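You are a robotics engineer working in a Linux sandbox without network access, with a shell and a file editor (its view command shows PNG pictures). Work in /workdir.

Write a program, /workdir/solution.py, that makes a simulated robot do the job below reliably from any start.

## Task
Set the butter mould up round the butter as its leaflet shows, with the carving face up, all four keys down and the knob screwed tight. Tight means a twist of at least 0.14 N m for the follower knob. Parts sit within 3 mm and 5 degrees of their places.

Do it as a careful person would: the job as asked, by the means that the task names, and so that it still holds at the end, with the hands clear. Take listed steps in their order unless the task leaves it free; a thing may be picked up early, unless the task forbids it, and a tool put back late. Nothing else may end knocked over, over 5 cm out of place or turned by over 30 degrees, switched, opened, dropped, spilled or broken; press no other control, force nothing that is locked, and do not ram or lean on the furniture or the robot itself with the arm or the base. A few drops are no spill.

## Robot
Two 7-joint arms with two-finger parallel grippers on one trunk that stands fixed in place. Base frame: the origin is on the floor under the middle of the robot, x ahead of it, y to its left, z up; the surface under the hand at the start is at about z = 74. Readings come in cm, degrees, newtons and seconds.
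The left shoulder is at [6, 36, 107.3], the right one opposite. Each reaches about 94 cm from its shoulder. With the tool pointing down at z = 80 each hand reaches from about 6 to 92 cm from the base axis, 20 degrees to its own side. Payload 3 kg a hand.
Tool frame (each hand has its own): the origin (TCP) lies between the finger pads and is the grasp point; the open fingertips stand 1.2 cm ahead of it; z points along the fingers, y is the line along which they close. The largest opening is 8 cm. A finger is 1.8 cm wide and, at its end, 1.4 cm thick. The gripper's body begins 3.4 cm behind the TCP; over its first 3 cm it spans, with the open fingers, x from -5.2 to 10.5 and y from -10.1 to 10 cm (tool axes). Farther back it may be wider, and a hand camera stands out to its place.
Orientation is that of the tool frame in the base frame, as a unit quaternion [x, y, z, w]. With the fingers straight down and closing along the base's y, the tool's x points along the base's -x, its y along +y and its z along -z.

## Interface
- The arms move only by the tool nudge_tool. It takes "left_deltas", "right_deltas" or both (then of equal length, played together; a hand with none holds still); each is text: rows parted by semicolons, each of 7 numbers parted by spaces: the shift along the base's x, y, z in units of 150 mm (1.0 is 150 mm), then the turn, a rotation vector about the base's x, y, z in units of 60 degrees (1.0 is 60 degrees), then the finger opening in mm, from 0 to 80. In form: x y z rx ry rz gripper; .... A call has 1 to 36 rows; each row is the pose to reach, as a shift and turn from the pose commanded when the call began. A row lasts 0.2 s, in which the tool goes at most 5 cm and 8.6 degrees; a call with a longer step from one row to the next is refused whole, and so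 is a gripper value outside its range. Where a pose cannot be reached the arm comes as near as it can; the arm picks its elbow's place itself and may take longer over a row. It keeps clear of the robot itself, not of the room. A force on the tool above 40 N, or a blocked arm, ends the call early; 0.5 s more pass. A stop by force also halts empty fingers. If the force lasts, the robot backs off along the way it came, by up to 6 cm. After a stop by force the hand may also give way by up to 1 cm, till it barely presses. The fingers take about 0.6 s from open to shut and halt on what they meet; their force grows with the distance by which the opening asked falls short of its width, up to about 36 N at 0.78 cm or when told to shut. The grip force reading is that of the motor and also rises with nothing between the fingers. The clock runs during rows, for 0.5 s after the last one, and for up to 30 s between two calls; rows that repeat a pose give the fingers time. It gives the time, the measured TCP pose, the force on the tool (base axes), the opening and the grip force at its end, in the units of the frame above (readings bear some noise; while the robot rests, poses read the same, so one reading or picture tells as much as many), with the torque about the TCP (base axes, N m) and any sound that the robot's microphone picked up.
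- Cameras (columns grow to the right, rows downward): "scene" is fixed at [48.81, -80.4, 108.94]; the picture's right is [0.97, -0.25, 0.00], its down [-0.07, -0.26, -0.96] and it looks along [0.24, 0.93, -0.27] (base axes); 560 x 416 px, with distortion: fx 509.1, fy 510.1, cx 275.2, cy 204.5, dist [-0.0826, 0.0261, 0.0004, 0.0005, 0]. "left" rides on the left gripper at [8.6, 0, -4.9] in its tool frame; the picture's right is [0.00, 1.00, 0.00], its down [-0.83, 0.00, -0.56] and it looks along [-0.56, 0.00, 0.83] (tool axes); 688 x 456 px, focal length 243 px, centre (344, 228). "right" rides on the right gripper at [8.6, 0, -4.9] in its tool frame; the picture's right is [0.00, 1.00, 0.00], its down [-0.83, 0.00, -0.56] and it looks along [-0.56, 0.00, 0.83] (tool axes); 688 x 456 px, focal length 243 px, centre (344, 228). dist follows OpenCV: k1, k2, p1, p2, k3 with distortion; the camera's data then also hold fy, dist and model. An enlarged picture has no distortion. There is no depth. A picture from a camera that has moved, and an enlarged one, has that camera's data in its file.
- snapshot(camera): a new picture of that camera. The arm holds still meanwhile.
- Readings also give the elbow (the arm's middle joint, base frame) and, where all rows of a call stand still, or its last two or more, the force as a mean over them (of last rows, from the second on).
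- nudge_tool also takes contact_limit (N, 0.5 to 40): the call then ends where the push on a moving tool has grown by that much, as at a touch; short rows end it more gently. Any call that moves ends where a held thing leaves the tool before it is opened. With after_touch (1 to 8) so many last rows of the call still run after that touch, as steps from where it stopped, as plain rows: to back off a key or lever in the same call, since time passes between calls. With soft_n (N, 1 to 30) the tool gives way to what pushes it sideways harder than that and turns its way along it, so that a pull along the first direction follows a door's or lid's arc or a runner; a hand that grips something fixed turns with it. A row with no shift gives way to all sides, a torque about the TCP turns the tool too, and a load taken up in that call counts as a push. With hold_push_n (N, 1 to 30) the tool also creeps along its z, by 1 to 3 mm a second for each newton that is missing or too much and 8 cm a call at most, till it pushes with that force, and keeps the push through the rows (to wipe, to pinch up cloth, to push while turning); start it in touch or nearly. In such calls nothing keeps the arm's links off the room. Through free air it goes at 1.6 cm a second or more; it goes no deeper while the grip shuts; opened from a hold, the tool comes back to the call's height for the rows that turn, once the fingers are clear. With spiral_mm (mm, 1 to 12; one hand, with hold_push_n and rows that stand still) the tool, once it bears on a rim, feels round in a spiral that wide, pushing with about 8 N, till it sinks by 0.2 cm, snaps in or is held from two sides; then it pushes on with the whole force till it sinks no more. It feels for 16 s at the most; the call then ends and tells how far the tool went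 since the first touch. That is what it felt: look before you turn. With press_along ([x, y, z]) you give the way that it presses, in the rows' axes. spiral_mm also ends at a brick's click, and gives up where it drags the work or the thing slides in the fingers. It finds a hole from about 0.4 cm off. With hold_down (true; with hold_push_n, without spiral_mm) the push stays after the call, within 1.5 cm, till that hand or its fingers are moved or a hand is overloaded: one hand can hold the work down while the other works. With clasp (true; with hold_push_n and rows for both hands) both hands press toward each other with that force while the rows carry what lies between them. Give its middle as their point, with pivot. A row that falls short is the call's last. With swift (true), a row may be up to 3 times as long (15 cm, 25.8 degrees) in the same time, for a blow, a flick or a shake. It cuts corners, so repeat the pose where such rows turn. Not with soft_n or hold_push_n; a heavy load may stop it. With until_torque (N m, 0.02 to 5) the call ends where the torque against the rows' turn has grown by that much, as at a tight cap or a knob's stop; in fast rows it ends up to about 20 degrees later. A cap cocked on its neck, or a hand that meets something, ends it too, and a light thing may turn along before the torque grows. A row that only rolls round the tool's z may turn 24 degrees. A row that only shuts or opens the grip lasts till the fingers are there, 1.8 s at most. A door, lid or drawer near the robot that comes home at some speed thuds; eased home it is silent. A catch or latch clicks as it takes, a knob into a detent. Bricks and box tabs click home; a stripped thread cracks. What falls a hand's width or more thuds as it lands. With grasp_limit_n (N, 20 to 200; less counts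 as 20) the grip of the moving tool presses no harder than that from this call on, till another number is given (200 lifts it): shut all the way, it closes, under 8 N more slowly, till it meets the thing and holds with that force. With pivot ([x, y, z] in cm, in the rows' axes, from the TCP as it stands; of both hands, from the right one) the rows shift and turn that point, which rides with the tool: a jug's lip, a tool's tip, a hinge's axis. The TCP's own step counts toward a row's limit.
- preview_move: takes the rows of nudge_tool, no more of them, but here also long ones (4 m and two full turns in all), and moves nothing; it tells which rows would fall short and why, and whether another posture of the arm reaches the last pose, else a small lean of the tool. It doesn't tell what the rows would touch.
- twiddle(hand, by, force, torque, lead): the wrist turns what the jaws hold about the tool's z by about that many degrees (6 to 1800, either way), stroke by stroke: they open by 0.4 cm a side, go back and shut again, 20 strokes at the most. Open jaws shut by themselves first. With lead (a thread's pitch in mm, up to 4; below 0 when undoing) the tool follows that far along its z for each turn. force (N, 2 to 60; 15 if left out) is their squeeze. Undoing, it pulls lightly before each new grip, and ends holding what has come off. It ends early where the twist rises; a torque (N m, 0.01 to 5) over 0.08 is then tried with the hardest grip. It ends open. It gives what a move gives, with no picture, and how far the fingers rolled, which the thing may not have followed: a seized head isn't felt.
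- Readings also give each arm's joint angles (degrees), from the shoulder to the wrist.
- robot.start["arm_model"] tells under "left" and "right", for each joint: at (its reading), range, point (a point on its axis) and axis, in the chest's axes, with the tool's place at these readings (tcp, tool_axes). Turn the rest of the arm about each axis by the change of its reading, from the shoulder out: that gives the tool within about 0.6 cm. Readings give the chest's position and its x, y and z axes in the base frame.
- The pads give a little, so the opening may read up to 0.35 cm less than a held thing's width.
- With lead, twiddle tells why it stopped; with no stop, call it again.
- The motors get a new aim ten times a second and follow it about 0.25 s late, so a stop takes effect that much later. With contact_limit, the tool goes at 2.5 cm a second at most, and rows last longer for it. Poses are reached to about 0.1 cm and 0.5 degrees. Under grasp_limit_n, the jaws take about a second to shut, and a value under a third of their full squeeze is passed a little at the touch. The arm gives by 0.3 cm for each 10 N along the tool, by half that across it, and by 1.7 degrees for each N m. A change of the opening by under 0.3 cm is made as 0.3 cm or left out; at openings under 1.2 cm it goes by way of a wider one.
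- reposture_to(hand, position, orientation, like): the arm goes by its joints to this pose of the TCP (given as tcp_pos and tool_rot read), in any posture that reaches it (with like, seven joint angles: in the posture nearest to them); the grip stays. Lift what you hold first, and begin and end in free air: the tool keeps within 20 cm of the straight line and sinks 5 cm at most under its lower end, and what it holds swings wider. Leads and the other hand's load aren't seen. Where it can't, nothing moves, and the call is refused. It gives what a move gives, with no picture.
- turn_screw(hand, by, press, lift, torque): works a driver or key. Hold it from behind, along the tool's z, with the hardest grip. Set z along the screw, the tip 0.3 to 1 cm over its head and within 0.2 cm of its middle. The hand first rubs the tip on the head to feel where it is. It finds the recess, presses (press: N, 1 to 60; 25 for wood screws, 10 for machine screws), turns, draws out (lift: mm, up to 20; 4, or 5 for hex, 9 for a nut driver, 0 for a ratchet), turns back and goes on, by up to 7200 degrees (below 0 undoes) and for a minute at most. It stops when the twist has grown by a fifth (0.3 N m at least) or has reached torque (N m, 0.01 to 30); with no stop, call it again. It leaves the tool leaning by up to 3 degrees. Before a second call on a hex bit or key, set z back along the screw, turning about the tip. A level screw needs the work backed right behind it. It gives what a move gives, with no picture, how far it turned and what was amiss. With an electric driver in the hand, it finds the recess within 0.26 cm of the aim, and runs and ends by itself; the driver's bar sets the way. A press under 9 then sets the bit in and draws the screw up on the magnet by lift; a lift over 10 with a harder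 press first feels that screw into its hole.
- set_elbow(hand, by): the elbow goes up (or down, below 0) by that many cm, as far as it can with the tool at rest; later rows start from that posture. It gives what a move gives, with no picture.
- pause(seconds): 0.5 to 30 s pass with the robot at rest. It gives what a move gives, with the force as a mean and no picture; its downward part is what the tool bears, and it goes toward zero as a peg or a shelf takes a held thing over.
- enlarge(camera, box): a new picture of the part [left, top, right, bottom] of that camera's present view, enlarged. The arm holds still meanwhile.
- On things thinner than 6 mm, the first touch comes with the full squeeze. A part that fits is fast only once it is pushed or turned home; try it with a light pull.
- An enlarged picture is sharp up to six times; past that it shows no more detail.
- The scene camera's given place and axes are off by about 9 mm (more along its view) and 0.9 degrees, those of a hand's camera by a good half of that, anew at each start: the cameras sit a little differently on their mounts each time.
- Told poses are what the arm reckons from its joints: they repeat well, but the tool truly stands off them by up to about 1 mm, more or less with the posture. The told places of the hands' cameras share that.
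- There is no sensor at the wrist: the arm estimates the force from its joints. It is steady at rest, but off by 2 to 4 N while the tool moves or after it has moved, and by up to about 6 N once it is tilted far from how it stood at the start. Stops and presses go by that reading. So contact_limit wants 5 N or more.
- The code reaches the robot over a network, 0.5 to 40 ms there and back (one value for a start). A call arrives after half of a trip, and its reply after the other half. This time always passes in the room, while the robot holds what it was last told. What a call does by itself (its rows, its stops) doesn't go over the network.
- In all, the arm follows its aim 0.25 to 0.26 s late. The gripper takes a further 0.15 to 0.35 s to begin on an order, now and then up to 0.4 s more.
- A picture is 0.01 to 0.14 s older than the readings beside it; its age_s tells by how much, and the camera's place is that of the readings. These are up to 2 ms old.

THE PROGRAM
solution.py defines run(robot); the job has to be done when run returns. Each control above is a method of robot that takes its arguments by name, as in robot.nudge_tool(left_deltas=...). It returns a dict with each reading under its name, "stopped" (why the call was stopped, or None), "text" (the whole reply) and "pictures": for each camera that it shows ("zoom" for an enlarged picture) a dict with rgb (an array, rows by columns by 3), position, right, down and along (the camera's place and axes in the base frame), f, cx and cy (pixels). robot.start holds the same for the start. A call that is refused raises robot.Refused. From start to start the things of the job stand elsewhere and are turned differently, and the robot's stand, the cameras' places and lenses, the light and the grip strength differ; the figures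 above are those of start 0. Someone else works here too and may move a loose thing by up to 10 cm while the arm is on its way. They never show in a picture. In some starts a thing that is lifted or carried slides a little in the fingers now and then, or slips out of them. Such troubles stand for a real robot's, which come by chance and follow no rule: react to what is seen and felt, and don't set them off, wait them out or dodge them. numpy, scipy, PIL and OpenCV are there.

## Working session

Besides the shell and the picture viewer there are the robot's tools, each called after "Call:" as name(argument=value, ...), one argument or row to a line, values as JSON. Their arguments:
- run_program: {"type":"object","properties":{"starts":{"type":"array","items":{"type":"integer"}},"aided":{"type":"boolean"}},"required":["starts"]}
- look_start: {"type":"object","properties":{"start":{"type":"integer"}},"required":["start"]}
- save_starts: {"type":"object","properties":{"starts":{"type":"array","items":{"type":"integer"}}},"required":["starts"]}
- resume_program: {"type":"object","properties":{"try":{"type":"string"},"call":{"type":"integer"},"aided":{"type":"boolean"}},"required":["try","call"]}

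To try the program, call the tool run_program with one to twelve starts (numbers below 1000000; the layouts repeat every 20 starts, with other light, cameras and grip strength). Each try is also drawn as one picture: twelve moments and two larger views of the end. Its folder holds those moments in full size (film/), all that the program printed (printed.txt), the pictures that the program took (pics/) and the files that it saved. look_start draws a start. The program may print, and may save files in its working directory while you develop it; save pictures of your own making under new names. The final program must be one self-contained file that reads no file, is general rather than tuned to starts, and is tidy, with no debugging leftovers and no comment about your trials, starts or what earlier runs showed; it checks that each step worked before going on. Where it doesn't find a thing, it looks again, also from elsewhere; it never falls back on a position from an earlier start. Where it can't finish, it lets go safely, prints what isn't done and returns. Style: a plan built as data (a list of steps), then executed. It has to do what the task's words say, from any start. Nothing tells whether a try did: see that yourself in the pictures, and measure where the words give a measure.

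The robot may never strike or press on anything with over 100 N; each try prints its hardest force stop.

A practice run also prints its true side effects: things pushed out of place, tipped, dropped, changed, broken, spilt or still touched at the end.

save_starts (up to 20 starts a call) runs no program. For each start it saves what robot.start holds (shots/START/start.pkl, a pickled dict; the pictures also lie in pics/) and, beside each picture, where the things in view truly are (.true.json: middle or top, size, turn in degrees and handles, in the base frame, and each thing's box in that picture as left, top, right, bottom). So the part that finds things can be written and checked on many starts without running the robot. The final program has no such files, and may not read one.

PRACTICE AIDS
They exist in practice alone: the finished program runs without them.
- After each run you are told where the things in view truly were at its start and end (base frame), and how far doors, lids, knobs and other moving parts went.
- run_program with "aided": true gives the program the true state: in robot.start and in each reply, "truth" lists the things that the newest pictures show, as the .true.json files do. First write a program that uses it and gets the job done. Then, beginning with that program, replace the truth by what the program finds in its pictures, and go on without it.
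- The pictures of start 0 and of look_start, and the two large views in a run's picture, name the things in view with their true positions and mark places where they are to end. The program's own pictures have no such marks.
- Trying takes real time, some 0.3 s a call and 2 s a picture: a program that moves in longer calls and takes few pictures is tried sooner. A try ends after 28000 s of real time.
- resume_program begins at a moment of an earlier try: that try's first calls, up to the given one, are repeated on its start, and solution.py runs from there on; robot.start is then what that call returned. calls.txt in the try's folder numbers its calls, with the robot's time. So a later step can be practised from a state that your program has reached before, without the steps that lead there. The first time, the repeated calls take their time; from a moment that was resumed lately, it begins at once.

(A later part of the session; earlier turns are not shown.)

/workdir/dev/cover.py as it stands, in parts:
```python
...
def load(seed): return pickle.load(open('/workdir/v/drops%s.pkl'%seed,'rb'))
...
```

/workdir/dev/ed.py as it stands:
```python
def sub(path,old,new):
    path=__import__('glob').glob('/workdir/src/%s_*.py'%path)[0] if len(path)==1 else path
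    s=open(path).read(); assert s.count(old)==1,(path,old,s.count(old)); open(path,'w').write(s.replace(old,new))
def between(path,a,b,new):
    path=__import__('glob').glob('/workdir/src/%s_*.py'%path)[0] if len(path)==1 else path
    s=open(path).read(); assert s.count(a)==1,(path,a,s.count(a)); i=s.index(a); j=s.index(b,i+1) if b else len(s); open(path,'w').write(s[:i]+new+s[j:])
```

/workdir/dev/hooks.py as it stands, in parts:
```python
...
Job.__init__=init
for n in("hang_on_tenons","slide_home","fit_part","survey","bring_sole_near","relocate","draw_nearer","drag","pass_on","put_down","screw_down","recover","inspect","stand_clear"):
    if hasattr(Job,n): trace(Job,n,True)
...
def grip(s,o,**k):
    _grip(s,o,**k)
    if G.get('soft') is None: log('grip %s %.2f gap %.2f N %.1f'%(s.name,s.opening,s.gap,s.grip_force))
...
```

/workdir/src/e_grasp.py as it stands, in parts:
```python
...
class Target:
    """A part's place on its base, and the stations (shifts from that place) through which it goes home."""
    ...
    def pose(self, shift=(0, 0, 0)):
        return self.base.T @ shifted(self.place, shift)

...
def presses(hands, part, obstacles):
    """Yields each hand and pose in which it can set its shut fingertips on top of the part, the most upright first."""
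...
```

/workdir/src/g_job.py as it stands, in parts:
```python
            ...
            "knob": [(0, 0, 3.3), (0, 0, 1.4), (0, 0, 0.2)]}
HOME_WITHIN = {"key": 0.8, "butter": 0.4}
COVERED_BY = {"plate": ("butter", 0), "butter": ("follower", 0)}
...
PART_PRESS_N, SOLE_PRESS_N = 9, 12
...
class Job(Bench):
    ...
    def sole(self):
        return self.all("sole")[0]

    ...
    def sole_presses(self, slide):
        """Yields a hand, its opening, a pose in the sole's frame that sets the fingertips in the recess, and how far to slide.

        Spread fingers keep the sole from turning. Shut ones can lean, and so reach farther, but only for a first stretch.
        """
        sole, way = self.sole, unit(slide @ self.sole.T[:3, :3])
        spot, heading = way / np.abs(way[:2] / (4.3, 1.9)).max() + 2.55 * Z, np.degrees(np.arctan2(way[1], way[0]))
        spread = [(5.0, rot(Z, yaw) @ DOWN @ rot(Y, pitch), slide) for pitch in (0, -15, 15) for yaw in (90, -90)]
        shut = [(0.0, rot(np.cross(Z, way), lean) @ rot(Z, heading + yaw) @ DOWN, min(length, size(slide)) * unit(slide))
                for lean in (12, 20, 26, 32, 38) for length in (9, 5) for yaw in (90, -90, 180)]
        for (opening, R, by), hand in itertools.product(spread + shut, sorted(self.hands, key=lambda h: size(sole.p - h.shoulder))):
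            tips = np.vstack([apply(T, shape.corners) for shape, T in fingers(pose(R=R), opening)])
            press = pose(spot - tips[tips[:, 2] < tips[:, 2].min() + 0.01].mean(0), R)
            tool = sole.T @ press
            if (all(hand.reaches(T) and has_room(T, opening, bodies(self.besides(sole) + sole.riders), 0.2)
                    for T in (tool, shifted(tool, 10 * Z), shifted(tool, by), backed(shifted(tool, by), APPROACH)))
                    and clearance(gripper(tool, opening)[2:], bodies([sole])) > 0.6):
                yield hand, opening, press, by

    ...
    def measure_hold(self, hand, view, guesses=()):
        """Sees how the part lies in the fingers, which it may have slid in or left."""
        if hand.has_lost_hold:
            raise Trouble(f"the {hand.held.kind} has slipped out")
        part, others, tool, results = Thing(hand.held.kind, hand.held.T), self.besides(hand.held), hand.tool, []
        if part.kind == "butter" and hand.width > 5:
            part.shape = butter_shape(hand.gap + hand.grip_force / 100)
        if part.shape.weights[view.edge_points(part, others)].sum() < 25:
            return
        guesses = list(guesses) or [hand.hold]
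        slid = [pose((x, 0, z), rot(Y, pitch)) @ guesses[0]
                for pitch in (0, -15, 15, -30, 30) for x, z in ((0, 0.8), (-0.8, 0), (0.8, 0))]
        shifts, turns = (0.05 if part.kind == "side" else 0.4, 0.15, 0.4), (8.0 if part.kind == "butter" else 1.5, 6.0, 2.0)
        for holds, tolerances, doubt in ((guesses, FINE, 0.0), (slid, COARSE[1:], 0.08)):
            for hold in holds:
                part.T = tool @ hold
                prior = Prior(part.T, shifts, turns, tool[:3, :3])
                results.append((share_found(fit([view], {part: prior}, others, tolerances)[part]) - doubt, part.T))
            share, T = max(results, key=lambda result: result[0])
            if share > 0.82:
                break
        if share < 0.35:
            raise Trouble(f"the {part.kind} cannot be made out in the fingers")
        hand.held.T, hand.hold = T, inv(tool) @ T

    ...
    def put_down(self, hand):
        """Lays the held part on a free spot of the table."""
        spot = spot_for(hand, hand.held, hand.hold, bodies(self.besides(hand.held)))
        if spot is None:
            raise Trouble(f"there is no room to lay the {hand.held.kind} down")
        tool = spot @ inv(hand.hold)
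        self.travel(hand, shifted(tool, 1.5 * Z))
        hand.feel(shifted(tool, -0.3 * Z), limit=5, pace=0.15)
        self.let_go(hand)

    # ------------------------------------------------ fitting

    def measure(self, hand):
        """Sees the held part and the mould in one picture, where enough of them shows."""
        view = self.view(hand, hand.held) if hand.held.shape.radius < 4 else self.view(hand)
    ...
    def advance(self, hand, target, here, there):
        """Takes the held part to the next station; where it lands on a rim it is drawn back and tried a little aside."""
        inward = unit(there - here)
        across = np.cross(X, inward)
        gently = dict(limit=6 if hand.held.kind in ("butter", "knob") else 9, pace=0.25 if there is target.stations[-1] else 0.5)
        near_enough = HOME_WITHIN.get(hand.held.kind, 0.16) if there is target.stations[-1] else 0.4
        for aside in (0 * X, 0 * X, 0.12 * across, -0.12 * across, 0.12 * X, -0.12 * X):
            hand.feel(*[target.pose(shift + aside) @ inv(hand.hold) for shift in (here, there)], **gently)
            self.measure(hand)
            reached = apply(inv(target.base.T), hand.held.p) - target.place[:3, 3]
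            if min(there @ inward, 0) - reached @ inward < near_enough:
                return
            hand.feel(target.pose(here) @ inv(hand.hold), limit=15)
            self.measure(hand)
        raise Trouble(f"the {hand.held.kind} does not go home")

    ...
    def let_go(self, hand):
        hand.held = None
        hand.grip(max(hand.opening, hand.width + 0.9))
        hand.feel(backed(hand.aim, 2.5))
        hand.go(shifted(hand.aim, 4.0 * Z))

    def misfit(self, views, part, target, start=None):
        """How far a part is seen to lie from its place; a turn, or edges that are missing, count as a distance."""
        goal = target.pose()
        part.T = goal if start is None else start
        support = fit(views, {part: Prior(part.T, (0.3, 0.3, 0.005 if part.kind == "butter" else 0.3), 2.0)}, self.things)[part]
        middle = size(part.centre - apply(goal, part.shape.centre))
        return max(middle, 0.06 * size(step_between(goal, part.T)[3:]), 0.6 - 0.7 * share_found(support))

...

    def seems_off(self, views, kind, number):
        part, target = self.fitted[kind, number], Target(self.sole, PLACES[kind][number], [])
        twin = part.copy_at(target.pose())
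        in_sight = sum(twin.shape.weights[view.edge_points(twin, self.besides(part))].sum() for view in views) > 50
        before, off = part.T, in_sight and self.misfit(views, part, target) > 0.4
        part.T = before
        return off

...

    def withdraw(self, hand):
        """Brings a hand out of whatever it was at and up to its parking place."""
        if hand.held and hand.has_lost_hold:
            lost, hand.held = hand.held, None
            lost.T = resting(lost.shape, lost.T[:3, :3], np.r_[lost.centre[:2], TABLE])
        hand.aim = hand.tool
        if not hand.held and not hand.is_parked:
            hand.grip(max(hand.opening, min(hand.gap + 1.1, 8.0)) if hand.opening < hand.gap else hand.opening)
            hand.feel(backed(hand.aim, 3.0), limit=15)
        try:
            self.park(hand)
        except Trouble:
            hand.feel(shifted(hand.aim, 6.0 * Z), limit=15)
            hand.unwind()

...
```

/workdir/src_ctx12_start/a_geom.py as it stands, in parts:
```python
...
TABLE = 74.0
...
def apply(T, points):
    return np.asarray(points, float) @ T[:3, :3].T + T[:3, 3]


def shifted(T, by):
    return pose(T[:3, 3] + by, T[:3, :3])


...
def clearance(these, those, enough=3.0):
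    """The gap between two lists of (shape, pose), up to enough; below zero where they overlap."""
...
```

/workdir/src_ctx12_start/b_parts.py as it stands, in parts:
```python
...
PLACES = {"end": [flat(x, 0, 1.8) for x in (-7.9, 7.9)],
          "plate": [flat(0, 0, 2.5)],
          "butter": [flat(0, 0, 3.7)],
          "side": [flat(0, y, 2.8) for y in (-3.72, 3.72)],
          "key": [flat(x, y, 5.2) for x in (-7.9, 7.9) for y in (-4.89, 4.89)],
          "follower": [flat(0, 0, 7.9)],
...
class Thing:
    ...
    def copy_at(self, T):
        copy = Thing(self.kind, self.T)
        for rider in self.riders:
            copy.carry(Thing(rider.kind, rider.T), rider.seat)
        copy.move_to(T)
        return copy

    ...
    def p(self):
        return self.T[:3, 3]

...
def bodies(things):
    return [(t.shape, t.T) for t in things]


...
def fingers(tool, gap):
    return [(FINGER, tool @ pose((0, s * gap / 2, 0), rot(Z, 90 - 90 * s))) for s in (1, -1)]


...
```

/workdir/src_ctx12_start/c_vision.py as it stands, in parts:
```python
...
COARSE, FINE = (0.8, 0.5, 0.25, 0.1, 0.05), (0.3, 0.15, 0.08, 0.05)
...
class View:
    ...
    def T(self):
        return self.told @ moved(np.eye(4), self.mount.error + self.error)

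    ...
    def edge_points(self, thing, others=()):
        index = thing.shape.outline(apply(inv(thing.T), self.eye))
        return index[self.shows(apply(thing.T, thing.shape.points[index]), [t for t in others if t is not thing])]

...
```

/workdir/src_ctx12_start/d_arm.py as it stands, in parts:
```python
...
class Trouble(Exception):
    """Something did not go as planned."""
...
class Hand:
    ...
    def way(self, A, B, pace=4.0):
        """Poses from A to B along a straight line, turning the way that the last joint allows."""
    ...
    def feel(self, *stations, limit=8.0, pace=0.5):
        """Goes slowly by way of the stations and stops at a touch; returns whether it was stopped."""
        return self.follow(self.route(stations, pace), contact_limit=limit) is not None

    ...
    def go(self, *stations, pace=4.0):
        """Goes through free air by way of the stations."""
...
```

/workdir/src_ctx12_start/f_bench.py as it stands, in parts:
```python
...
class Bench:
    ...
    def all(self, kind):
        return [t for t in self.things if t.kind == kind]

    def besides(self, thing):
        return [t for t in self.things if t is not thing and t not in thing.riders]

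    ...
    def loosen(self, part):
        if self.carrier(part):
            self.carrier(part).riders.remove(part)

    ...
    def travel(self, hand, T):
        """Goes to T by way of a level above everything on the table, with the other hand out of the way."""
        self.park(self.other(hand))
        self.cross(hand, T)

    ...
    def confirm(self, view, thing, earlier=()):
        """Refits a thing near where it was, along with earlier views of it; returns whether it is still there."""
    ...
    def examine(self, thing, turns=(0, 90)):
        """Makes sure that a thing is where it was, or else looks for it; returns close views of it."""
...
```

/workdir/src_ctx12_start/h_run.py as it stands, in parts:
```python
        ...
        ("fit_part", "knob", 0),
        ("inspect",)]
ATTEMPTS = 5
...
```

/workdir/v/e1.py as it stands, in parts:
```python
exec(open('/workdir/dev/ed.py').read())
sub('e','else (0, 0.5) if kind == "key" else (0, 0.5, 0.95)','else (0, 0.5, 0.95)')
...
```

```bash
cd /workdir; for s in 169 180 190 194; do grep "PRESS\|settle\|stopped" runs/072_start$s/log.txt | cut -c1-130 | head -8; echo; done; grep "PRESS\|settle\|stopped" runs/072_start187/log.txt | cut -c1-130 | head -16; ps aux | grep hold3 | wc -l
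```

```text
  PRESS right (array([ -4.57, -25.61,   0.  ]), np.float64(80.01422287571226)) [-8.86  1.56  0.  ]
     * right [75.49 -2.35 78.44] F [-0.2, -0.1, 2.2] gap 0.0 31.8 ['stopped in row 5 (right hand): touch']
  settle 0.89 sole@[68.42 -0.14 75.43]/89/t0
  PRESS left (array([  4.57, -25.57,   0.  ]), np.float64(-80.01407717973376)) [-3.94 -0.69  0.  ]
     * left [67.22 -0.21 78.17] F [0.4, 0.2, 0.9] gap 0.0 30.9 ['stopped in row 6 (left hand): touch']
  settle 0.89 sole@[64.96 -0.7  75.45]/88/t0

  PRESS left (array([  2.14, -25.94,   0.  ]), np.float64(-84.96804716331575)) [-8.97 -0.78  0.  ]
     * left [73.47 -1.07 78.22] F [-2.6, 1.3, 1.2] gap 0.0 18.8 ['stopped in row 6 (left hand): touch']
  settle 0.87 sole@[66.48 -1.44 75.44]/95/t0
  PRESS left (array([  4.49, -25.64,   0.  ]), np.float64(-79.99291432141136)) [-2.95 -0.52  0.  ]
     * left [65.31 -1.67 78.15] F [-2.5, 1.2, 2.5] gap 0.0 19.1 ['stopped in row 6 (left hand): touch']
  settle 0.85 sole@[64.17 -1.85 75.44]/95/t0

  PRESS right (array([ -0.01, -31.97,   0.  ]), np.float64(0.004065671658753829)) [-8.  0.  0.]
     * right [74.3  10.12 78.07] F [-0.7, 0.7, 0.2] gap 0.0 21.7 ['stopped in row 6 (right hand): touch']
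  settle 0.64 sole@[68.45 10.51 75.35]/85/t0
   settle 0.85 sole@[68.09 10.56 75.43]/87/t0
   settle 0.63 sole@[67.99  8.64 75.42]/87/t0
   settle 0.60 sole@[67.91  7.42 75.43]/87/t0
   settle 0.60 sole@[68.29 14.08 75.4 ]/87/t0
   settle 0.49 sole@[62.07 10.91 75.42]/87/t0

  PRESS right (array([-11.05, -23.62,   0.  ]), np.float64(-24.992226517387415)) [-8.16  3.8   0.  ]
     * right [75.14 -3.51 78.07] F [-0.1, -0.7, 0.6] gap 0.0 15.3 ['stopped in row 6 (right hand): touch']
  settle 0.60 sole@[68.97 -0.11 75.43]/87/t0
   settle 0.81 sole@[69.09  1.82 75.44]/86/t0
   settle 0.60 sole@[69.22  3.87 75.42]/86/t0
   settle 0.58 sole@[68.98 -0.11 75.41]/86/t0
   settle 0.56 sole@[68.89 -1.35 75.43]/86/t0
   settle 0.58 sole@[75.24  1.45 75.44]/87/t0

  PRESS left (array([ -0., -26.,   0.]), np.float64(-89.99943952215338)) [-9.  0.  0.]
     * left [75.68 -5.65 78.19] F [0.1, -0.5, 4.0] gap 0.0 26.3 ['stopped in row 6 (left hand): touch']
  settle 0.61 sole@[71.05 -4.67 75.43]/168/t0
   settle 0.85 sole@[74.09 -5.52 75.43]/168/t0
   settle 0.65 sole@[72.26 -5.12 75.42]/168/t0
   settle 0.62 sole@[74.69 -2.83 75.42]/167/t0
   settle 0.63 sole@[77.22 -6.21 75.43]/168/t0
   settle 0.63 sole@[70.96 -4.84 75.44]/168/t0
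   settle 0.58 sole@[68.97 -4.39 75.43]/168/t0
   settle 0.60 sole@[79.27 -6.66 75.43]/168/t0
   settle 0.55 sole@[75.41  0.55 75.42]/168/t0
   settle 0.83 sole@[74.12 -5.56 75.42]/168/t0
   settle 0.63 sole@[76.04 -5.98 75.43]/168/t0
   settle 0.65 sole@[72.23 -5.14 75.44]/168/t0
   settle 0.62 sole@[77.21 -6.24 75.43]/168/t0
   settle 0.58 sole@[75.44  0.49 75.43]/168/t0
1
```

```bash
cd /workdir; export OMP_NUM_THREADS=1 OPENBLAS_NUM_THREADS=1; cat > v/e.py <<'E'
exec(open('/workdir/dev/ed.py').read())
sub('g','''        spot, heading = way / np.abs(way[:2] / (4.3, 1.9)).max() + 2.55 * Z, np.degrees(np.arctan2(way[1], way[0]))
''','''        heading = np.degrees(np.arctan2(way[1], way[0]))
''')
sub('g','''            tips = np.vstack([apply(T, shape.corners) for shape, T in fingers(pose(R=R), opening)])
''','''            spot = way / np.abs(way[:2] / (6.3 - 0.4 * opening, 1.9)).max() + 2.55 * Z
            tips = np.vstack([apply(T, shape.corners) for shape, T in fingers(pose(R=R), opening)])
''')
E
python3 v/e.py; cat v/o1.txt v/o2.txt | tail -n 5; cat > v/t3.py <<'E'
import pickle,numpy as np,collections
np.set_printoptions(precision=2,suppress=True,linewidth=170)
D=pickle.load(open('v/h1.pkl','rb'))+pickle.load(open('v/h2.pkl','rb'))
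print(collections.Counter(d[2] for d in D))
bad=lambda r:r['err']>0.35 or abs(r['dt'])>4
for kind in ('key','end','side','plate','butter','follower','knob'):
    L=[d for d in D if d[2]==kind and d[4] and d[3]['share']<0.82]
    rows=[(d,max(d[4],key=lambda r:r['share'])) for d in L]
    print(kind,'n low',len(L),'first bad',sum(bad(d[3]) for d in L), 'bad w/ high share',sum(bad(d[3]) for d in D if d[2]==kind and d[3]['share']>=0.82))
    for doubt in (0.08,0.12,0.16,0.2,0.3):
        c=collections.Counter((('B' if bad(d[3]) else 'g')+('B' if bad(b) else 'g')) for d,b in rows if b['share']-doubt>d[3]['share'])
        print('   ',doubt,dict(c))
E
python3 v/t3.py
```

```text
Counter({'key': 847, 'side': 590, 'end': 456, 'butter': 217, 'knob': 178, 'plate': 169, 'follower': 166})
key n low 68 first bad 8 bad w/ high share 6
    0.08 {'gB': 20, 'Bg': 6, 'gg': 12, 'BB': 1}
    0.12 {'gB': 14, 'Bg': 6, 'gg': 8}
    0.16 {'Bg': 6, 'gg': 6, 'gB': 2}
    0.2 {'Bg': 6, 'gg': 5, 'gB': 1}
    0.3 {'gg': 3, 'gB': 1, 'Bg': 4}
end n low 38 first bad 3 bad w/ high share 5
    0.08 {'Bg': 1}
    0.12 {'Bg': 1}
    0.16 {'Bg': 1}
    0.2 {'Bg': 1}
    0.3 {}
side n low 7 first bad 7 bad w/ high share 4
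    0.08 {'BB': 2, 'Bg': 2}
    0.12 {'Bg': 2, 'BB': 1}
    0.16 {'Bg': 2, 'BB': 1}
    0.2 {'Bg': 2, 'BB': 1}
    0.3 {'Bg': 1, 'BB': 1}
plate n low 1 first bad 0 bad w/ high share 0
    0.08 {}
    0.12 {}
    0.16 {}
    0.2 {}
    0.3 {}
butter n low 30 first bad 29 bad w/ high share 5
    0.08 {'BB': 17, 'Bg': 10, 'gg': 1}
    0.12 {'Bg': 10, 'BB': 13, 'gg': 1}
    0.16 {'Bg': 10, 'BB': 13, 'gg': 1}
    0.2 {'Bg': 10, 'BB': 9}
    0.3 {'Bg': 4, 'BB': 4}
follower n low 103 first bad 7 bad w/ high share 1
    0.08 {'gg': 2}
    0.12 {'gg': 1}
    0.16 {}
    0.2 {}
    0.3 {}
knob n low 23 first bad 0 bad w/ high share 1
    0.08 {'gg': 1}
    0.12 {}
    0.16 {}
    0.2 {}
    0.3 {}
```

```bash
cd /workdir; cat >> v/t3.py <<'E'
print()
f=lambda r:'%.2f n%3.0f e%.2f dt%4.1f'%(r['share'],r['n'],r['err'],r['dt'])
for d in D:
    if d[2]=='key' and d[4]:
        b=max(d[4],key=lambda r:r['share'])
        if (b['share']-0.14>d[3]['share'] and (bad(b) or bad(d[3]))) or bad(d[3]): print(d[0],d[1],f(d[3]),'|',f(b),b['move'])
for d in D:
    if d[2] in('side','end') and d[4] and bad(d[3]):
        b=max(d[4],key=lambda r:r['share']); print(d[2],d[0],d[1],f(d[3]),'|',f(b))
E
python3 v/t3.py | tail -n +44
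```

```text
071_start181 109 0.88 n 39 e0.11 dt-5.5 | 0.93 n 38 e0.05 dt-0.9 [-0.16  0.06 -0.08 -0.45 -6.13  0.4 ]
071_start181 113 0.60 n 52 e0.26 dt-7.1 | 0.89 n 54 e0.16 dt 3.3 [ 0.94 -0.02 -0.29 -0.27 11.93 -0.09]
071_start181 117 0.71 n 54 e0.15 dt 5.0 | 0.75 n 52 e0.10 dt11.3 [ -0.64   0.01   0.09  -0.22 -11.59  -0.07]
071_start185 138 0.72 n 29 e0.13 dt-0.7 | 0.87 n 28 e0.79 dt11.8 [ -1.25  -0.02   0.35   0.06 -12.37  -0.37]
071_start186 98 0.70 n 32 e0.13 dt-1.2 | 0.85 n 34 e0.21 dt 9.6 [ 0.55  0.02  0.15 -0.33 11.58  0.28]
071_start188 87 0.78 n 49 e0.14 dt 0.4 | 0.93 n 54 e0.08 dt12.7 [ 0.71 -0.01 -0.04  0.33 12.81 -0.02]
071_start188 88 0.87 n 38 e0.21 dt-5.7 | 0.82 n 41 e0.10 dt 4.1 [ -0.38   0.08  -0.07  -0.7  -11.14   0.39]
071_start188 89 0.73 n 54 e0.16 dt-4.4 | 0.82 n 52 e0.15 dt 5.1 [ -0.35   0.01  -0.17  -0.33 -10.07   0.2 ]
070_start183 112 0.73 n 29 e0.08 dt-0.9 | 0.89 n 30 e0.26 dt12.5 [ 0.69  0.    0.18 -0.17 13.5   0.25]
070_start194 103 0.84 n 62 e0.26 dt-7.2 | 0.85 n 64 e0.12 dt 1.3 [ 0.7   0.03  0.07 -0.45 10.58  0.16]
069_start170 95 0.63 n 26 e0.08 dt-0.3 | 0.81 n 26 e0.74 dt10.7 [ -1.11  -0.04   0.31  -0.15 -11.75  -0.04]
069_start178 225 0.96 n 67 e0.39 dt 0.4 | 0.97 n 67 e0.40 dt 0.3 [ 0.05  0.01  0.01 -0.14  0.85 -0.01]
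069_start178 233 0.94 n 68 e0.37 dt 0.6 | 0.89 n 68 e0.36 dt14.9 [ 0.67  0.04  0.07 -0.69 14.98  0.22]
069_start178 248 0.89 n 32 e0.35 dt 0.6 | 0.90 n 34 e0.31 dt 4.0 [-0.3  -0.01 -0.02  0.01 -3.76  0.21]
067_start148 162 0.56 n 56 e0.26 dt-3.1 | 0.71 n 51 e0.39 dt10.1 [ -0.41  -0.17  -0.46   1.54 -14.16  -0.57]
067_start157 160 0.35 n 49 e0.31 dt-0.7 | 0.50 n 50 e0.39 dt24.1 [ -1.8    0.02  -0.39   0.06 -24.67  -0.71]
067_start157 165 0.53 n 55 e0.15 dt 2.8 | 0.90 n 52 e0.19 dt 6.5 [ 1.68 -0.05  0.59  0.03 28.49  0.  ]
067_start157 171 0.59 n 56 e0.10 dt19.1 | 0.99 n 52 e0.10 dt-1.0 [ 1.53 -0.04  0.44  0.18 22.75 -0.2 ]
067_start157 187 0.61 n 57 e0.19 dt22.3 | 0.99 n 52 e0.15 dt-0.3 [ 1.54 -0.03  0.42 -0.02 22.43  0.2 ]
067_start157 205 0.61 n 58 e0.19 dt23.1 | 0.99 n 52 e0.10 dt-0.3 [ 1.52 -0.03  0.46  0.1  22.58 -0.04]
065_start117 71 0.26 n 50 e0.96 dt-2.5 | 0.97 n 57 e0.06 dt-0.6 [ 0.09  0.2   0.96 -2.15  0.35  0.51]
/063_start42 106 0.57 n 29 e0.40 dt-0.3 | 0.84 n 24 e0.07 dt 2.5 [-0.28 -0.01 -0.   -0.04 -3.   -0.01]
side 070_start169 60 0.89 n126 e0.39 dt-8.7 | 0.89 n123 e0.39 dt-8.8
side 070_start187 58 0.75 n105 e0.59 dt-8.5 | 0.70 n112 e0.86 dt-8.5
side 070_start194 60 0.58 n127 e0.50 dt-11.0 | 0.67 n132 e1.08 dt-8.8
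side 069_start171 60 0.49 n138 e0.80 dt-18.1 | 0.49 n135 e0.90 dt-18.8
end 069_start178 163 0.91 n120 e0.37 dt 0.3 | 0.58 n119 e0.42 dt 0.6
end 069_start178 164 0.91 n120 e0.36 dt 0.1 | 0.62 n114 e0.78 dt 0.2
end 069_start178 169 0.84 n120 e0.40 dt 0.2 | 0.58 n119 e0.30 dt 0.6
end 069_start178 170 0.87 n120 e0.36 dt 0.4 | 0.88 n120 e0.37 dt 0.4
end 069_start178 171 0.89 n120 e0.36 dt 0.3 | 0.67 n114 e0.68 dt 1.4
side 069_start178 194 0.96 n 60 e0.37 dt 0.6 | 0.95 n 60 e1.06 dt 0.6
side 069_start178 211 0.95 n 60 e0.37 dt 0.5 | 0.95 n 61 e0.38 dt 0.5
side 066_start141 7 0.29 n137 e1.03 dt 0.8 | 0.84 n160 e0.12 dt 0.3
side 067_start148 93 0.96 n 58 e0.36 dt 0.3 | 0.97 n 55 e0.42 dt 0.7
side 068_start165 45 0.72 n 50 e0.52 dt-0.7 | 0.94 n 57 e0.09 dt-0.9
side 068_start167 58 0.29 n137 e0.30 dt-10.0 | 0.71 n 73 e0.81 dt17.7
side 068_start174 58 0.80 n131 e0.47 dt-8.3 | 0.81 n124 e0.92 dt-8.3
end 064_start106 12 0.54 n125 e0.59 dt 4.5 | 0.83 n108 e0.09 dt 0.3
end 064_start110 22 0.26 n174 e0.67 dt11.1 | 0.28 n108 e1.92 dt21.6
end 064_start121 42 0.32 n175 e0.61 dt10.2 | 0.34 n164 e1.00 dt10.1
```

```bash
cd /workdir; export OMP_NUM_THREADS=1 OPENBLAS_NUM_THREADS=1; cat > v/e.py <<'E'
exec(open('/workdir/dev/ed.py').read())
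sub('g','(slid, COARSE[1:], 0.08)','(slid, COARSE[1:], 0.21)')
sub('g','''            if share > 0.82:
                break
        if share < 0.35:''','''            if share > 0.78:
                break
        if share < 0.28:''')
sub('g','HOME_WITHIN = {"key": 0.8, "butter": 0.4}','LET_GO_WITHIN = {"key": 2.0, "butter": 0.4}')
sub('g','HOME_WITHIN.get','LET_GO_WITHIN.get')
sub('g','''    def misfit(self, views, part, target, start=None):''','''    def press_down(self, part, home):
        """Pushes a part that may stand too high with the shut fingertips; returns how high above home it is then felt."""
        free_hands = [hand for hand in self.hands if not hand.held]
        for hand, tool in presses(free_hands, part.copy_at(home), bodies(self.besides(part))):
            hand.opening = 0.0
            self.travel(hand, shifted(tool, 3.5 * Z))
            hand.feel(shifted(tool, -0.4 * Z), limit=PART_PRESS_N, pace=0.3)
            height = (hand.tool - tool)[2, 3]
            hand.go(shifted(hand.aim, 4.0 * Z))
            hand.grip(4.0)
            return height
        return 0.0

    def misfit(self, views, part, target, start=None):''')
sub('g','''            self.let_go(hand)
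            view = self.view(hand, part)
            self.confirm(view, self.sole)
''','''            self.let_go(hand)
            if kind == "key" and (part.T - target.pose())[2, 3] > 0.4 and self.press_down(part, target.pose()) > 0.45:
                break
            view = self.view(hand, part)
            self.confirm(view, self.sole)
''')
between('g','    def seems_off(self, views, kind, number):','    def withdraw(self, hand):','''    def seems_off(self, views, kind, number, allowed):
        part, target = self.fitted[kind, number], Target(self.sole, PLACES[kind][number], [])
        twin = part.copy_at(target.pose())
        in_sight = sum(twin.shape.weights[view.edge_points(twin, self.besides(part))].sum() for view in views) > 50
        before, off = part.T, in_sight and self.misfit(views, part, target) > allowed
        part.T = before
        return off

    def is_keyed(self, part):
        keys = [key for key in self.all("key") if key.p[2] > TABLE + 4.5]
        return part.kind in ("end", "side") and clearance(bodies(keys), bodies([part]), 1.0) < 0.5

    def inspect(self):
        """Looks the mould over, and presses down walls and keys that seem off their places.

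        Returns the parts that are still off, seen from other sides. They have to be fitted again, unless a key holds them.
        """
        views = self.examine(self.sole)
        suspects = [place for place in self.fitted if COVERED_BY.get(place[0]) not in self.fitted and self.seems_off(views, *place, 0.3)]
        for kind, number in suspects:
            if kind in ("end", "side", "key"):
                self.press_down(self.fitted[kind, number], self.sole.T @ PLACES[kind][number])
        views = self.examine(self.sole, (45, 135)) if suspects else views
        amiss = {place: self.fitted[place] for place in suspects if self.seems_off(views, *place, 0.4)}
        for place, part in amiss.items():
            if not self.is_keyed(part):
                self.loosen(self.fitted.pop(place))
                self.done = {step for step in self.done if step[1:] != place}
        return list(amiss.values())

    def check_mould(self):
        amiss = self.inspect()
        if amiss:
            raise Trouble("off its place: " + ", ".join(part.kind for part in amiss))

''')
sub('h','("inspect",)]','("check_mould",)]')
E
python3 v/e.py; grep -n "0.28\|0.78" src/g_job.py; sed -i 's/"stand_clear"):/"stand_clear"):/; s/^trace(Job,.free_slide.,/trace(Job,"press_down",True,post=lambda s,a,r:fmt(r))\n&/' dev/hooks.py; grep -n press_down dev/hooks.py; grep -h "^ *measure off" runs/07[01]*/log.txt | wc -l
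```

```text
231:            if share > 0.78:
233:        if share < 0.28:
83:trace(Job,"press_down",True,post=lambda s,a,r:fmt(r))
608
```

```bash
cd /workdir; sed -i 's/if share < 0.28:/if share < 0.33:/' src/g_job.py; cat > v/hi.py <<'E'
_adv=Job.advance
def _advance(s,hand,target,here,there):
    if hand.held.kind=='key' and there is target.stations[-1] and len(s.fitted)%2:
        there=target.stations[-1]=np.array([0,0,1.6])
    return _adv(s,hand,target,here,there)
Job.advance=_advance
_cm=Job.check_mould
def _check(s):
    for k,n in s.fitted:
        if k in('end','side') or (k,n)==('key',0): s.press_down(s.fitted[k,n],s.sole.T@PLACES[k][n])
    _cm(s)
Job.check_mould=_check
E
dev/mk.sh a-h dev/hooks.py v/hi.py; cat dev/rep.sh
```

```text
2128 solution.py
#!/bin/bash
# usage: dev/rep.sh RUNPREFIX [maxlines]
cd /workdir; python3 dev/final.py $1 2>/dev/null
for d in runs/$1*; do echo "== $d"; grep '!!\|closings\|> relocate\|> put_down\|> draw_nearer\|> pass_on\|Error' $d/log.txt | sed 's/; the commanded.*//; s/^ *//; s/ call [0-9]* t.*//' | cut -c1-130 | head -${2:-8}; done
```

Call:
run_program(
  starts=[180,181,188,200,203,206],
  aided=true,
)

```text
start 180: the program ran to its end; ended at 1390 s after 640 calls; force stops 0; side effects: none; picture: runs/073_start180/film.png
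truly, at the start (base frame, cm): mould sole middle [74.6, -0.9, 75.4], turned -90.0 degrees; mould end middle [65.7, 34.4, 78.5], turned -91.0 degrees; mould side middle [77.6, 25.3, 78.0], turned -91.0 degrees; mould end middle [65.6, 28.4, 78.5], turned -91.0 degrees; mould side middle [83.1, 25.2, 78.0], turned -91.0 degrees; mould key middle [71.1, 21.8, 77.2], turned -91.0 degrees; mould key middle [71.0, 15.8, 77.2], turned -91.0 degrees; mould key middle [66.1, 21.9, 77.2], turned -91.0 degrees; mould key middle [66.0, 15.9, 77.2], turned -91.0 degrees; carved print plate middle [71.3, -25.4, 75.8], turned -89.0 degrees; butter block middle [79.2, -21.8, 77.4], turned -93.0 degrees; mould follower middle [56.5, -28.2, 76.8], turned -39.0 degrees; follower knob middle [60.2, 16.2, 77.6], turned 74.0 degrees; mould rack middle [71.1, 25.3, 74.9], turned -91.0 degrees; mould parts board middle [71.3, -25.4, 74.6], turned -89.0 degrees; striped shirt middle [72.2, 54.6, 77.0], its own corners (two of the hem, then the upper outer ends) [[73.3, 51.4, 74.9], [74.0, 54.0, 74.1], [80.8, 60.4, 74.1], [62.2, 51.9, 74.2]], the middle of its top edge [70.5, 58.9, 74.2], 21% lying open
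truly, at the end (base frame, cm): mould sole middle [63.8, -1.5, 75.4], turned -90.0 degrees; mould end middle [63.9, 6.4, 79.5], turned 90.0 degrees; mould side middle [67.6, -1.5, 80.0], turned -91.0 degrees; mould end middle [63.8, -9.4, 79.5], turned 90.0 degrees; mould side middle [60.0, -1.4, 80.0], turned -91.0 degrees; mould key middle [59.0, 6.4, 82.0], turned 90.0 degrees; mould key middle [68.8, 6.4, 82.0], turned -91.0 degrees; mould key middle [58.8, -9.4, 82.0], turned 89.0 degrees; mould key middle [68.7, -9.4, 82.0], turned -91.0 degrees; carved print plate middle [63.8, -1.5, 77.1], turned 90.0 degrees; butter block middle [63.7, -1.5, 79.8], turned -91.0 degrees; mould follower middle [63.8, -1.6, 83.5], turned -89.0 degrees; follower knob middle [63.8, -1.6, 86.7], turned 0.0 degrees; striped shirt middle [72.2, 54.6, 77.0], its own corners (two of the hem, then the upper outer ends) [[73.3, 51.4, 74.9], [74.0, 54.0, 74.1], [80.8, 60.4, 74.1], [62.2, 51.9, 74.2]], the middle of its top edge [70.5, 58.9, 74.2], 21% lying open; mould rack middle [71.1, 25.2, 74.9], turned -91.0 degrees; mould parts board middle [71.3, -25.4, 74.6], turned -89.0 degrees
fit part plate 0: the right hand stopped in row 21 (right hand): the held thing left the tool; the commanded pose is now the measured one
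The mould is set up.

start 181: the program ran to its end; ended at 1039 s after 475 calls; force stops 0; side effects: none; picture: runs/073_start181/film.png
truly, at the start (base frame, cm): mould sole middle [65.7, -5.8, 75.4], turned 96.0 degrees; mould end middle [64.9, 32.1, 78.5], turned -87.0 degrees; mould side middle [77.3, 23.6, 78.0], turned -87.0 degrees; mould end middle [65.2, 26.1, 78.5], turned -87.0 degrees; mould side middle [82.8, 23.9, 78.0], turned -87.0 degrees; mould key middle [71.0, 19.8, 77.2], turned -87.0 degrees; mould key middle [71.2, 13.8, 77.2], turned -87.0 degrees; mould key middle [66.0, 19.6, 77.2], turned -87.0 degrees; mould key middle [66.2, 13.6, 77.2], turned -87.0 degrees; carved print plate middle [71.0, -31.0, 75.8], turned -90.0 degrees; butter block middle [88.3, -29.5, 76.7], turned -90.0 degrees; mould follower middle [56.7, -34.7, 76.8], turned 110.0 degrees; follower knob middle [51.4, 16.8, 75.8], turned 152.0 degrees; mould parts board middle [71.0, -31.0, 74.6], turned -90.0 degrees; mould rack middle [70.8, 23.3, 74.9], turned -87.0 degrees; striped shirt middle [72.2, 49.6, 77.0], its own corners (two of the hem, then the upper outer ends) [[73.3, 46.4, 74.9], [74.0, 49.0, 74.1], [80.8, 55.4, 74.1], [62.2, 46.9, 74.2]], the middle of its top edge [70.5, 53.9, 74.2], 21% lying open
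truly, at the end (base frame, cm): mould sole middle [60.9, -5.3, 75.4], turned 97.0 degrees; mould end middle [60.1, 2.5, 79.5], turned 97.0 degrees; mould side middle [64.7, -4.9, 80.0], turned -84.0 degrees; mould end middle [61.8, -13.2, 79.5], turned -84.0 degrees; mould side middle [57.2, -5.8, 80.0], turned -84.0 degrees; mould key middle [55.2, 1.9, 82.0], turned 96.0 degrees; mould key middle [65.0, 3.1, 82.0], turned -84.0 degrees; mould key middle [56.9, -13.7, 82.0], turned 96.0 degrees; mould key middle [66.7, -12.7, 82.0], turned -84.0 degrees; carved print plate middle [60.9, -5.3, 77.1], turned -83.0 degrees; butter block middle [61.0, -5.5, 79.8], turned -83.0 degrees; mould follower middle [60.9, -5.3, 83.5], turned 97.0 degrees; follower knob middle [60.9, -5.3, 86.7], turned -58.0 degrees; striped shirt middle [72.2, 49.6, 77.0], its own corners (two of the hem, then the upper outer ends) [[73.3, 46.4, 74.9], [74.0, 49.0, 74.1], [80.8, 55.4, 74.1], [62.2, 46.9, 74.2]], the middle of its top edge [70.5, 53.9, 74.2], 21% lying open; mould parts board middle [71.0, -31.0, 74.6], turned -90.0 degrees; mould rack middle [70.8, 23.2, 74.9], turned -87.0 degrees
The mould is set up.

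start 188: the program ran to its end; ended at 2264 s after 698 calls; force stops 12, the hardest at 40 N; side effects: none; picture: runs/073_start188/film.png
truly, at the start (base frame, cm): mould sole middle [67.6, -1.6, 75.4], turned -87.0 degrees; mould end middle [60.6, 35.1, 78.5], turned -92.0 degrees; mould side middle [72.2, 25.6, 78.0], turned -92.0 degrees; mould end middle [60.4, 29.1, 78.5], turned -92.0 degrees; mould side middle [77.7, 25.4, 78.0], turned -92.0 degrees; mould key middle [65.6, 22.4, 77.2], turned -92.0 degrees; mould key middle [65.3, 16.4, 77.2], turned -92.0 degrees; mould key middle [60.6, 22.6, 77.2], turned -92.0 degrees; mould key middle [60.3, 16.6, 77.2], turned -92.0 degrees; carved print plate middle [67.7, -35.9, 75.8], turned 80.0 degrees; butter block middle [78.8, -28.6, 77.4], turned 94.0 degrees; mould follower middle [52.2, -30.2, 76.8], turned -115.0 degrees; follower knob middle [45.8, 24.6, 75.6], turned -160.0 degrees; mould parts board middle [67.1, -28.3, 74.6], turned -85.0 degrees; mould rack middle [65.7, 25.9, 74.9], turned -92.0 degrees; striped shirt middle [67.2, 54.6, 77.0], its own corners (two of the hem, then the upper outer ends) [[68.3, 51.4, 74.9], [69.0, 54.0, 74.1], [75.8, 60.4, 74.1], [57.2, 51.9, 74.2]], the middle of its top edge [65.5, 58.9, 74.2], 21% lying open
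truly, at the end (base frame, cm): mould sole middle [63.1, -2.6, 75.4], turned -87.0 degrees; mould end middle [62.8, 5.3, 79.5], turned 93.0 degrees; mould side middle [70.0, 33.3, 76.5], turned -88.0 degrees; mould end middle [63.4, -10.5, 79.5], turned 92.0 degrees; mould side middle [78.7, 31.8, 78.0], turned -91.0 degrees; mould key middle [66.6, 28.6, 77.2], turned -89.0 degrees; mould key middle [66.5, 22.6, 77.2], turned -90.0 degrees; mould key middle [61.6, 28.6, 77.2], turned -91.0 degrees; mould key middle [61.6, 22.6, 77.2], turned -91.0 degrees; carved print plate middle [63.1, -2.5, 77.1], turned 92.0 degrees; butter block middle [63.1, -2.6, 79.8], turned 93.0 degrees; mould follower middle [52.2, -30.2, 76.8], turned -115.0 degrees; follower knob middle [45.8, 24.6, 75.6], turned -160.0 degrees; striped shirt middle [67.2, 54.5, 77.0], its own corners (two of the hem, then the upper outer ends) [[68.3, 51.4, 74.8], [69.0, 54.0, 74.1], [75.8, 60.4, 74.1], [57.2, 51.9, 74.2]], the middle of its top edge [65.5, 58.9, 74.2], 21% lying open; mould rack middle [66.7, 32.1, 74.9], turned -91.0 degrees; mould parts board middle [67.1, -28.3, 74.6], turned -85.0 degrees
fit part end 1: the left hand stopped in row 2 (left hand): the held thing left the tool; the commanded pose is now the measured one
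hang on tenons side 0: the left hand stopped in row 4 (left hand): the held thing left the tool; the commanded pose is now the measured one
hang on tenons side 0: no grasp on the side holds up
hang on tenons side 0: no grasp on the side holds up
hang on tenons side 0: the fingers met something at the side
hang on tenons side 0: the fingers met something at the side
Not done: hang on tenons side 0; slide home side 0; hang on tenons side 1; slide home side 1; fit part key 0; fit part key 1; fit part key 2; fit part key 3; fit part follower 0; fit part knob 0; check mould

start 200: the program ran to its end; ended at 1281 s after 578 calls; force stops 0; side effects: none; picture: runs/073_start200/film.png
truly, at the start (base frame, cm): mould sole middle [74.6, -0.9, 75.4], turned -90.0 degrees; mould end middle [65.7, 34.4, 78.5], turned -91.0 degrees; mould side middle [77.6, 25.3, 78.0], turned -91.0 degrees; mould end middle [65.6, 28.4, 78.5], turned -91.0 degrees; mould side middle [83.1, 25.2, 78.0], turned -91.0 degrees; mould key middle [71.1, 21.8, 77.2], turned -91.0 degrees; mould key middle [71.0, 15.8, 77.2], turned -91.0 degrees; mould key middle [66.1, 21.9, 77.2], turned -91.0 degrees; mould key middle [66.0, 15.9, 77.2], turned -91.0 degrees; carved print plate middle [71.3, -25.4, 75.8], turned -89.0 degrees; butter block middle [79.2, -21.8, 77.4], turned -93.0 degrees; mould follower middle [56.5, -28.2, 76.8], turned -39.0 degrees; follower knob middle [60.2, 16.2, 77.6], turned 74.0 degrees; mould parts board middle [71.3, -25.4, 74.6], turned -89.0 degrees; mould rack middle [71.1, 25.3, 74.9], turned -91.0 degrees; striped shirt middle [72.2, 54.6, 77.0], its own corners (two of the hem, then the upper outer ends) [[73.3, 51.4, 74.9],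 [74.0, 54.0, 74.1], [80.8, 60.4, 74.1], [62.2, 51.9, 74.2]], the middle of its top edge [70.5, 58.9, 74.2], 21% lying open
truly, at the end (base frame, cm): mould sole middle [63.9, -1.6, 75.4], turned -90.0 degrees; mould end middle [63.9, 6.3, 79.5], turned 90.0 degrees; mould side middle [67.7, -1.7, 80.0], turned -90.0 degrees; mould end middle [63.8, -9.5, 79.5], turned 90.0 degrees; mould side middle [60.1, -1.6, 80.0], turned -90.0 degrees; mould key middle [59.0, 6.3, 82.0], turned 90.0 degrees; mould key middle [68.8, 6.3, 82.0], turned -90.0 degrees; mould key middle [58.9, -9.5, 82.0], turned 90.0 degrees; mould key middle [68.7, -9.5, 82.0], turned -91.0 degrees; carved print plate middle [63.8, -1.5, 77.1], turned -90.0 degrees; butter block middle [63.9, -1.6, 79.8], turned -90.0 degrees; mould follower middle [63.9, -1.6, 83.5], turned -89.0 degrees; follower knob middle [63.9, -1.6, 86.7], turned -2.0 degrees; striped shirt middle [72.2, 54.6, 77.0], its own corners (two of the hem, then the upper outer ends) [[73.3, 51.4, 74.9], [74.0, 54.0, 74.1], [80.8, 60.4, 74.1], [62.2, 51.9, 74.2]], the middle of its top edge [70.5, 58.9, 74.2], 21% lying open; mould rack middle [71.1, 25.3, 74.9], turned -91.0 degrees; mould parts board middle [71.3, -25.4, 74.6], turned -89.0 degrees
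fit part key 2: the key does not go home
fit part key 2: the key does not go home
The mould is set up.

start 203: the program ran to its end; ended at 1052 s after 467 calls; force stops 0; side effects: none; picture: runs/073_start203/film.png
truly, at the start (base frame, cm): mould sole middle [64.2, -6.3, 75.4], turned 147.0 degrees; mould end middle [62.4, 33.7, 78.5], turned -93.0 degrees; mould side middle [73.9, 24.1, 78.0], turned -93.0 degrees; mould end middle [62.1, 27.7, 78.5], turned -93.0 degrees; mould side middle [79.4, 23.8, 78.0], turned -93.0 degrees; mould key middle [67.3, 20.9, 77.2], turned -93.0 degrees; mould key middle [66.9, 15.0, 77.2], turned -93.0 degrees; mould key middle [62.3, 21.2, 77.2], turned -93.0 degrees; mould key middle [62.0, 15.2, 77.2], turned -93.0 degrees; carved print plate middle [66.0, -32.1, 75.8], turned -91.0 degrees; butter block middle [78.3, -40.2, 77.4], turned -90.0 degrees; mould follower middle [47.5, -34.8, 76.4], turned 168.0 degrees; follower knob middle [44.9, 16.3, 75.7], turned 127.0 degrees; mould parts board middle [66.0, -32.1, 74.6], turned -91.0 degrees; mould rack middle [67.5, 24.4, 74.9], turned -93.0 degrees; striped shirt middle [67.1, 49.6, 77.0], its own corners (two of the hem, then the upper outer ends) [[68.3, 46.4, 74.9], [69.0, 49.0, 74.1], [75.8, 55.4, 74.1], [57.2, 46.9, 74.2]], the middle of its top edge [65.5, 54.0, 74.2], 21% lying open
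truly, at the end (base frame, cm): mould sole middle [62.1, -5.5, 75.4], turned 147.0 degrees; mould end middle [55.5, -1.2, 79.5], turned -33.0 degrees; mould side middle [64.2, -2.3, 80.0], turned -33.0 degrees; mould end middle [68.7, -9.8, 79.5], turned -33.0 degrees; mould side middle [60.0, -8.7, 80.0], turned -33.0 degrees; mould key middle [52.8, -5.3, 82.0], turned -33.0 degrees; mould key middle [58.2, 3.0, 82.0], turned -33.0 degrees; mould key middle [66.0, -14.0, 82.0], turned 147.0 degrees; mould key middle [71.4, -5.7, 82.0], turned -33.0 degrees; butter block middle [62.1, -5.5, 79.8], turned -33.0 degrees; mould follower middle [62.1, -5.5, 83.5], turned 146.0 degrees; follower knob middle [62.1, -5.5, 86.7], turned -166.0 degrees; striped shirt middle [67.1, 49.6, 77.0], its own corners (two of the hem, then the upper outer ends) [[68.3, 46.4, 74.9], [69.0, 49.0, 74.1], [75.8, 55.4, 74.1], [57.2, 46.9, 74.2]], the middle of its top edge [65.5, 54.0, 74.2], 21% lying open; mould parts board middle [66.0, -32.1, 74.6], turned -91.0 degrees; mould rack middle [67.5, 24.4, 74.9], turned -93.0 degrees
The mould is set up.

start 206: the program ran to its end; ended at 1140 s after 517 calls; force stops 0; side effects: none; picture: runs/073_start206/film.png
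truly, at the start (base frame, cm): mould sole middle [70.0, 4.6, 75.4], turned -85.0 degrees; mould end middle [60.3, 42.1, 78.5], turned -87.0 degrees; mould side middle [72.8, 33.8, 78.0], turned -87.0 degrees; mould end middle [60.6, 36.1, 78.5], turned -87.0 degrees; mould side middle [78.3, 34.1, 78.0], turned -87.0 degrees; mould key middle [66.5, 29.9, 77.2], turned -87.0 degrees; mould key middle [66.8, 23.9, 77.2], turned -87.0 degrees; mould key middle [61.5, 29.7, 77.2], turned -87.0 degrees; mould key middle [61.8, 23.7, 77.2], turned -87.0 degrees; carved print plate middle [65.7, -20.9, 75.8], turned -93.0 degrees; butter block middle [82.7, -27.5, 76.7], turned 88.0 degrees; mould follower middle [47.9, -19.3, 76.4], turned -60.0 degrees; follower knob middle [46.7, 30.7, 75.7], turned -29.0 degrees; mould rack middle [66.3, 33.4, 74.9], turned -87.0 degrees; striped shirt middle [67.2, 59.6, 77.0], its own corners (two of the hem, then the upper outer ends) [[68.3, 56.4, 74.9], [69.0, 59.0, 74.1], [75.8, 65.4, 74.1], [57.2, 56.9, 74.2]], the middle of its top edge [65.5, 63.9, 74.2], 21% lying open; mould parts board middle [65.7, -20.9, 74.6], turned -93.0 degrees
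truly, at the end (base frame, cm): mould sole middle [68.2, 4.8, 75.4], turned -85.0 degrees; mould end middle [67.6, 12.7, 79.5], turned 95.0 degrees; mould side middle [72.0, 5.2, 80.0], turned -86.0 degrees; mould end middle [68.9, -3.1, 79.5], turned 94.0 degrees; mould side middle [64.4, 4.5, 80.0], turned -86.0 degrees; mould key middle [62.7, 12.3, 82.0], turned 95.0 degrees; mould key middle [72.5, 13.1, 82.0], turned -86.0 degrees; mould key middle [63.9, -3.5, 82.0], turned 94.0 degrees; mould key middle [73.8, -2.7, 82.0], turned -86.0 degrees; carved print plate middle [68.3, 4.8, 77.1], turned -85.0 degrees; butter block middle [68.3, 4.8, 79.8], turned 95.0 degrees; mould follower middle [68.2, 4.9, 83.5], turned -85.0 degrees; follower knob middle [68.2, 4.9, 86.7], turned -35.0 degrees; mould rack middle [66.3, 33.3, 74.9], turned -87.0 degrees; striped shirt middle [67.2, 59.6, 77.0], its own corners (two of the hem, then the upper outer ends) [[68.3, 56.4, 74.9], [69.0, 59.0, 74.1], [75.8, 65.4, 74.1], [57.2, 56.9, 74.2]], the middle of its top edge [65.5, 63.9, 74.2], 21% lying open; mould parts board middle [65.6, -20.9, 74.6], turned -93.0 degrees
The mould is set up.
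```

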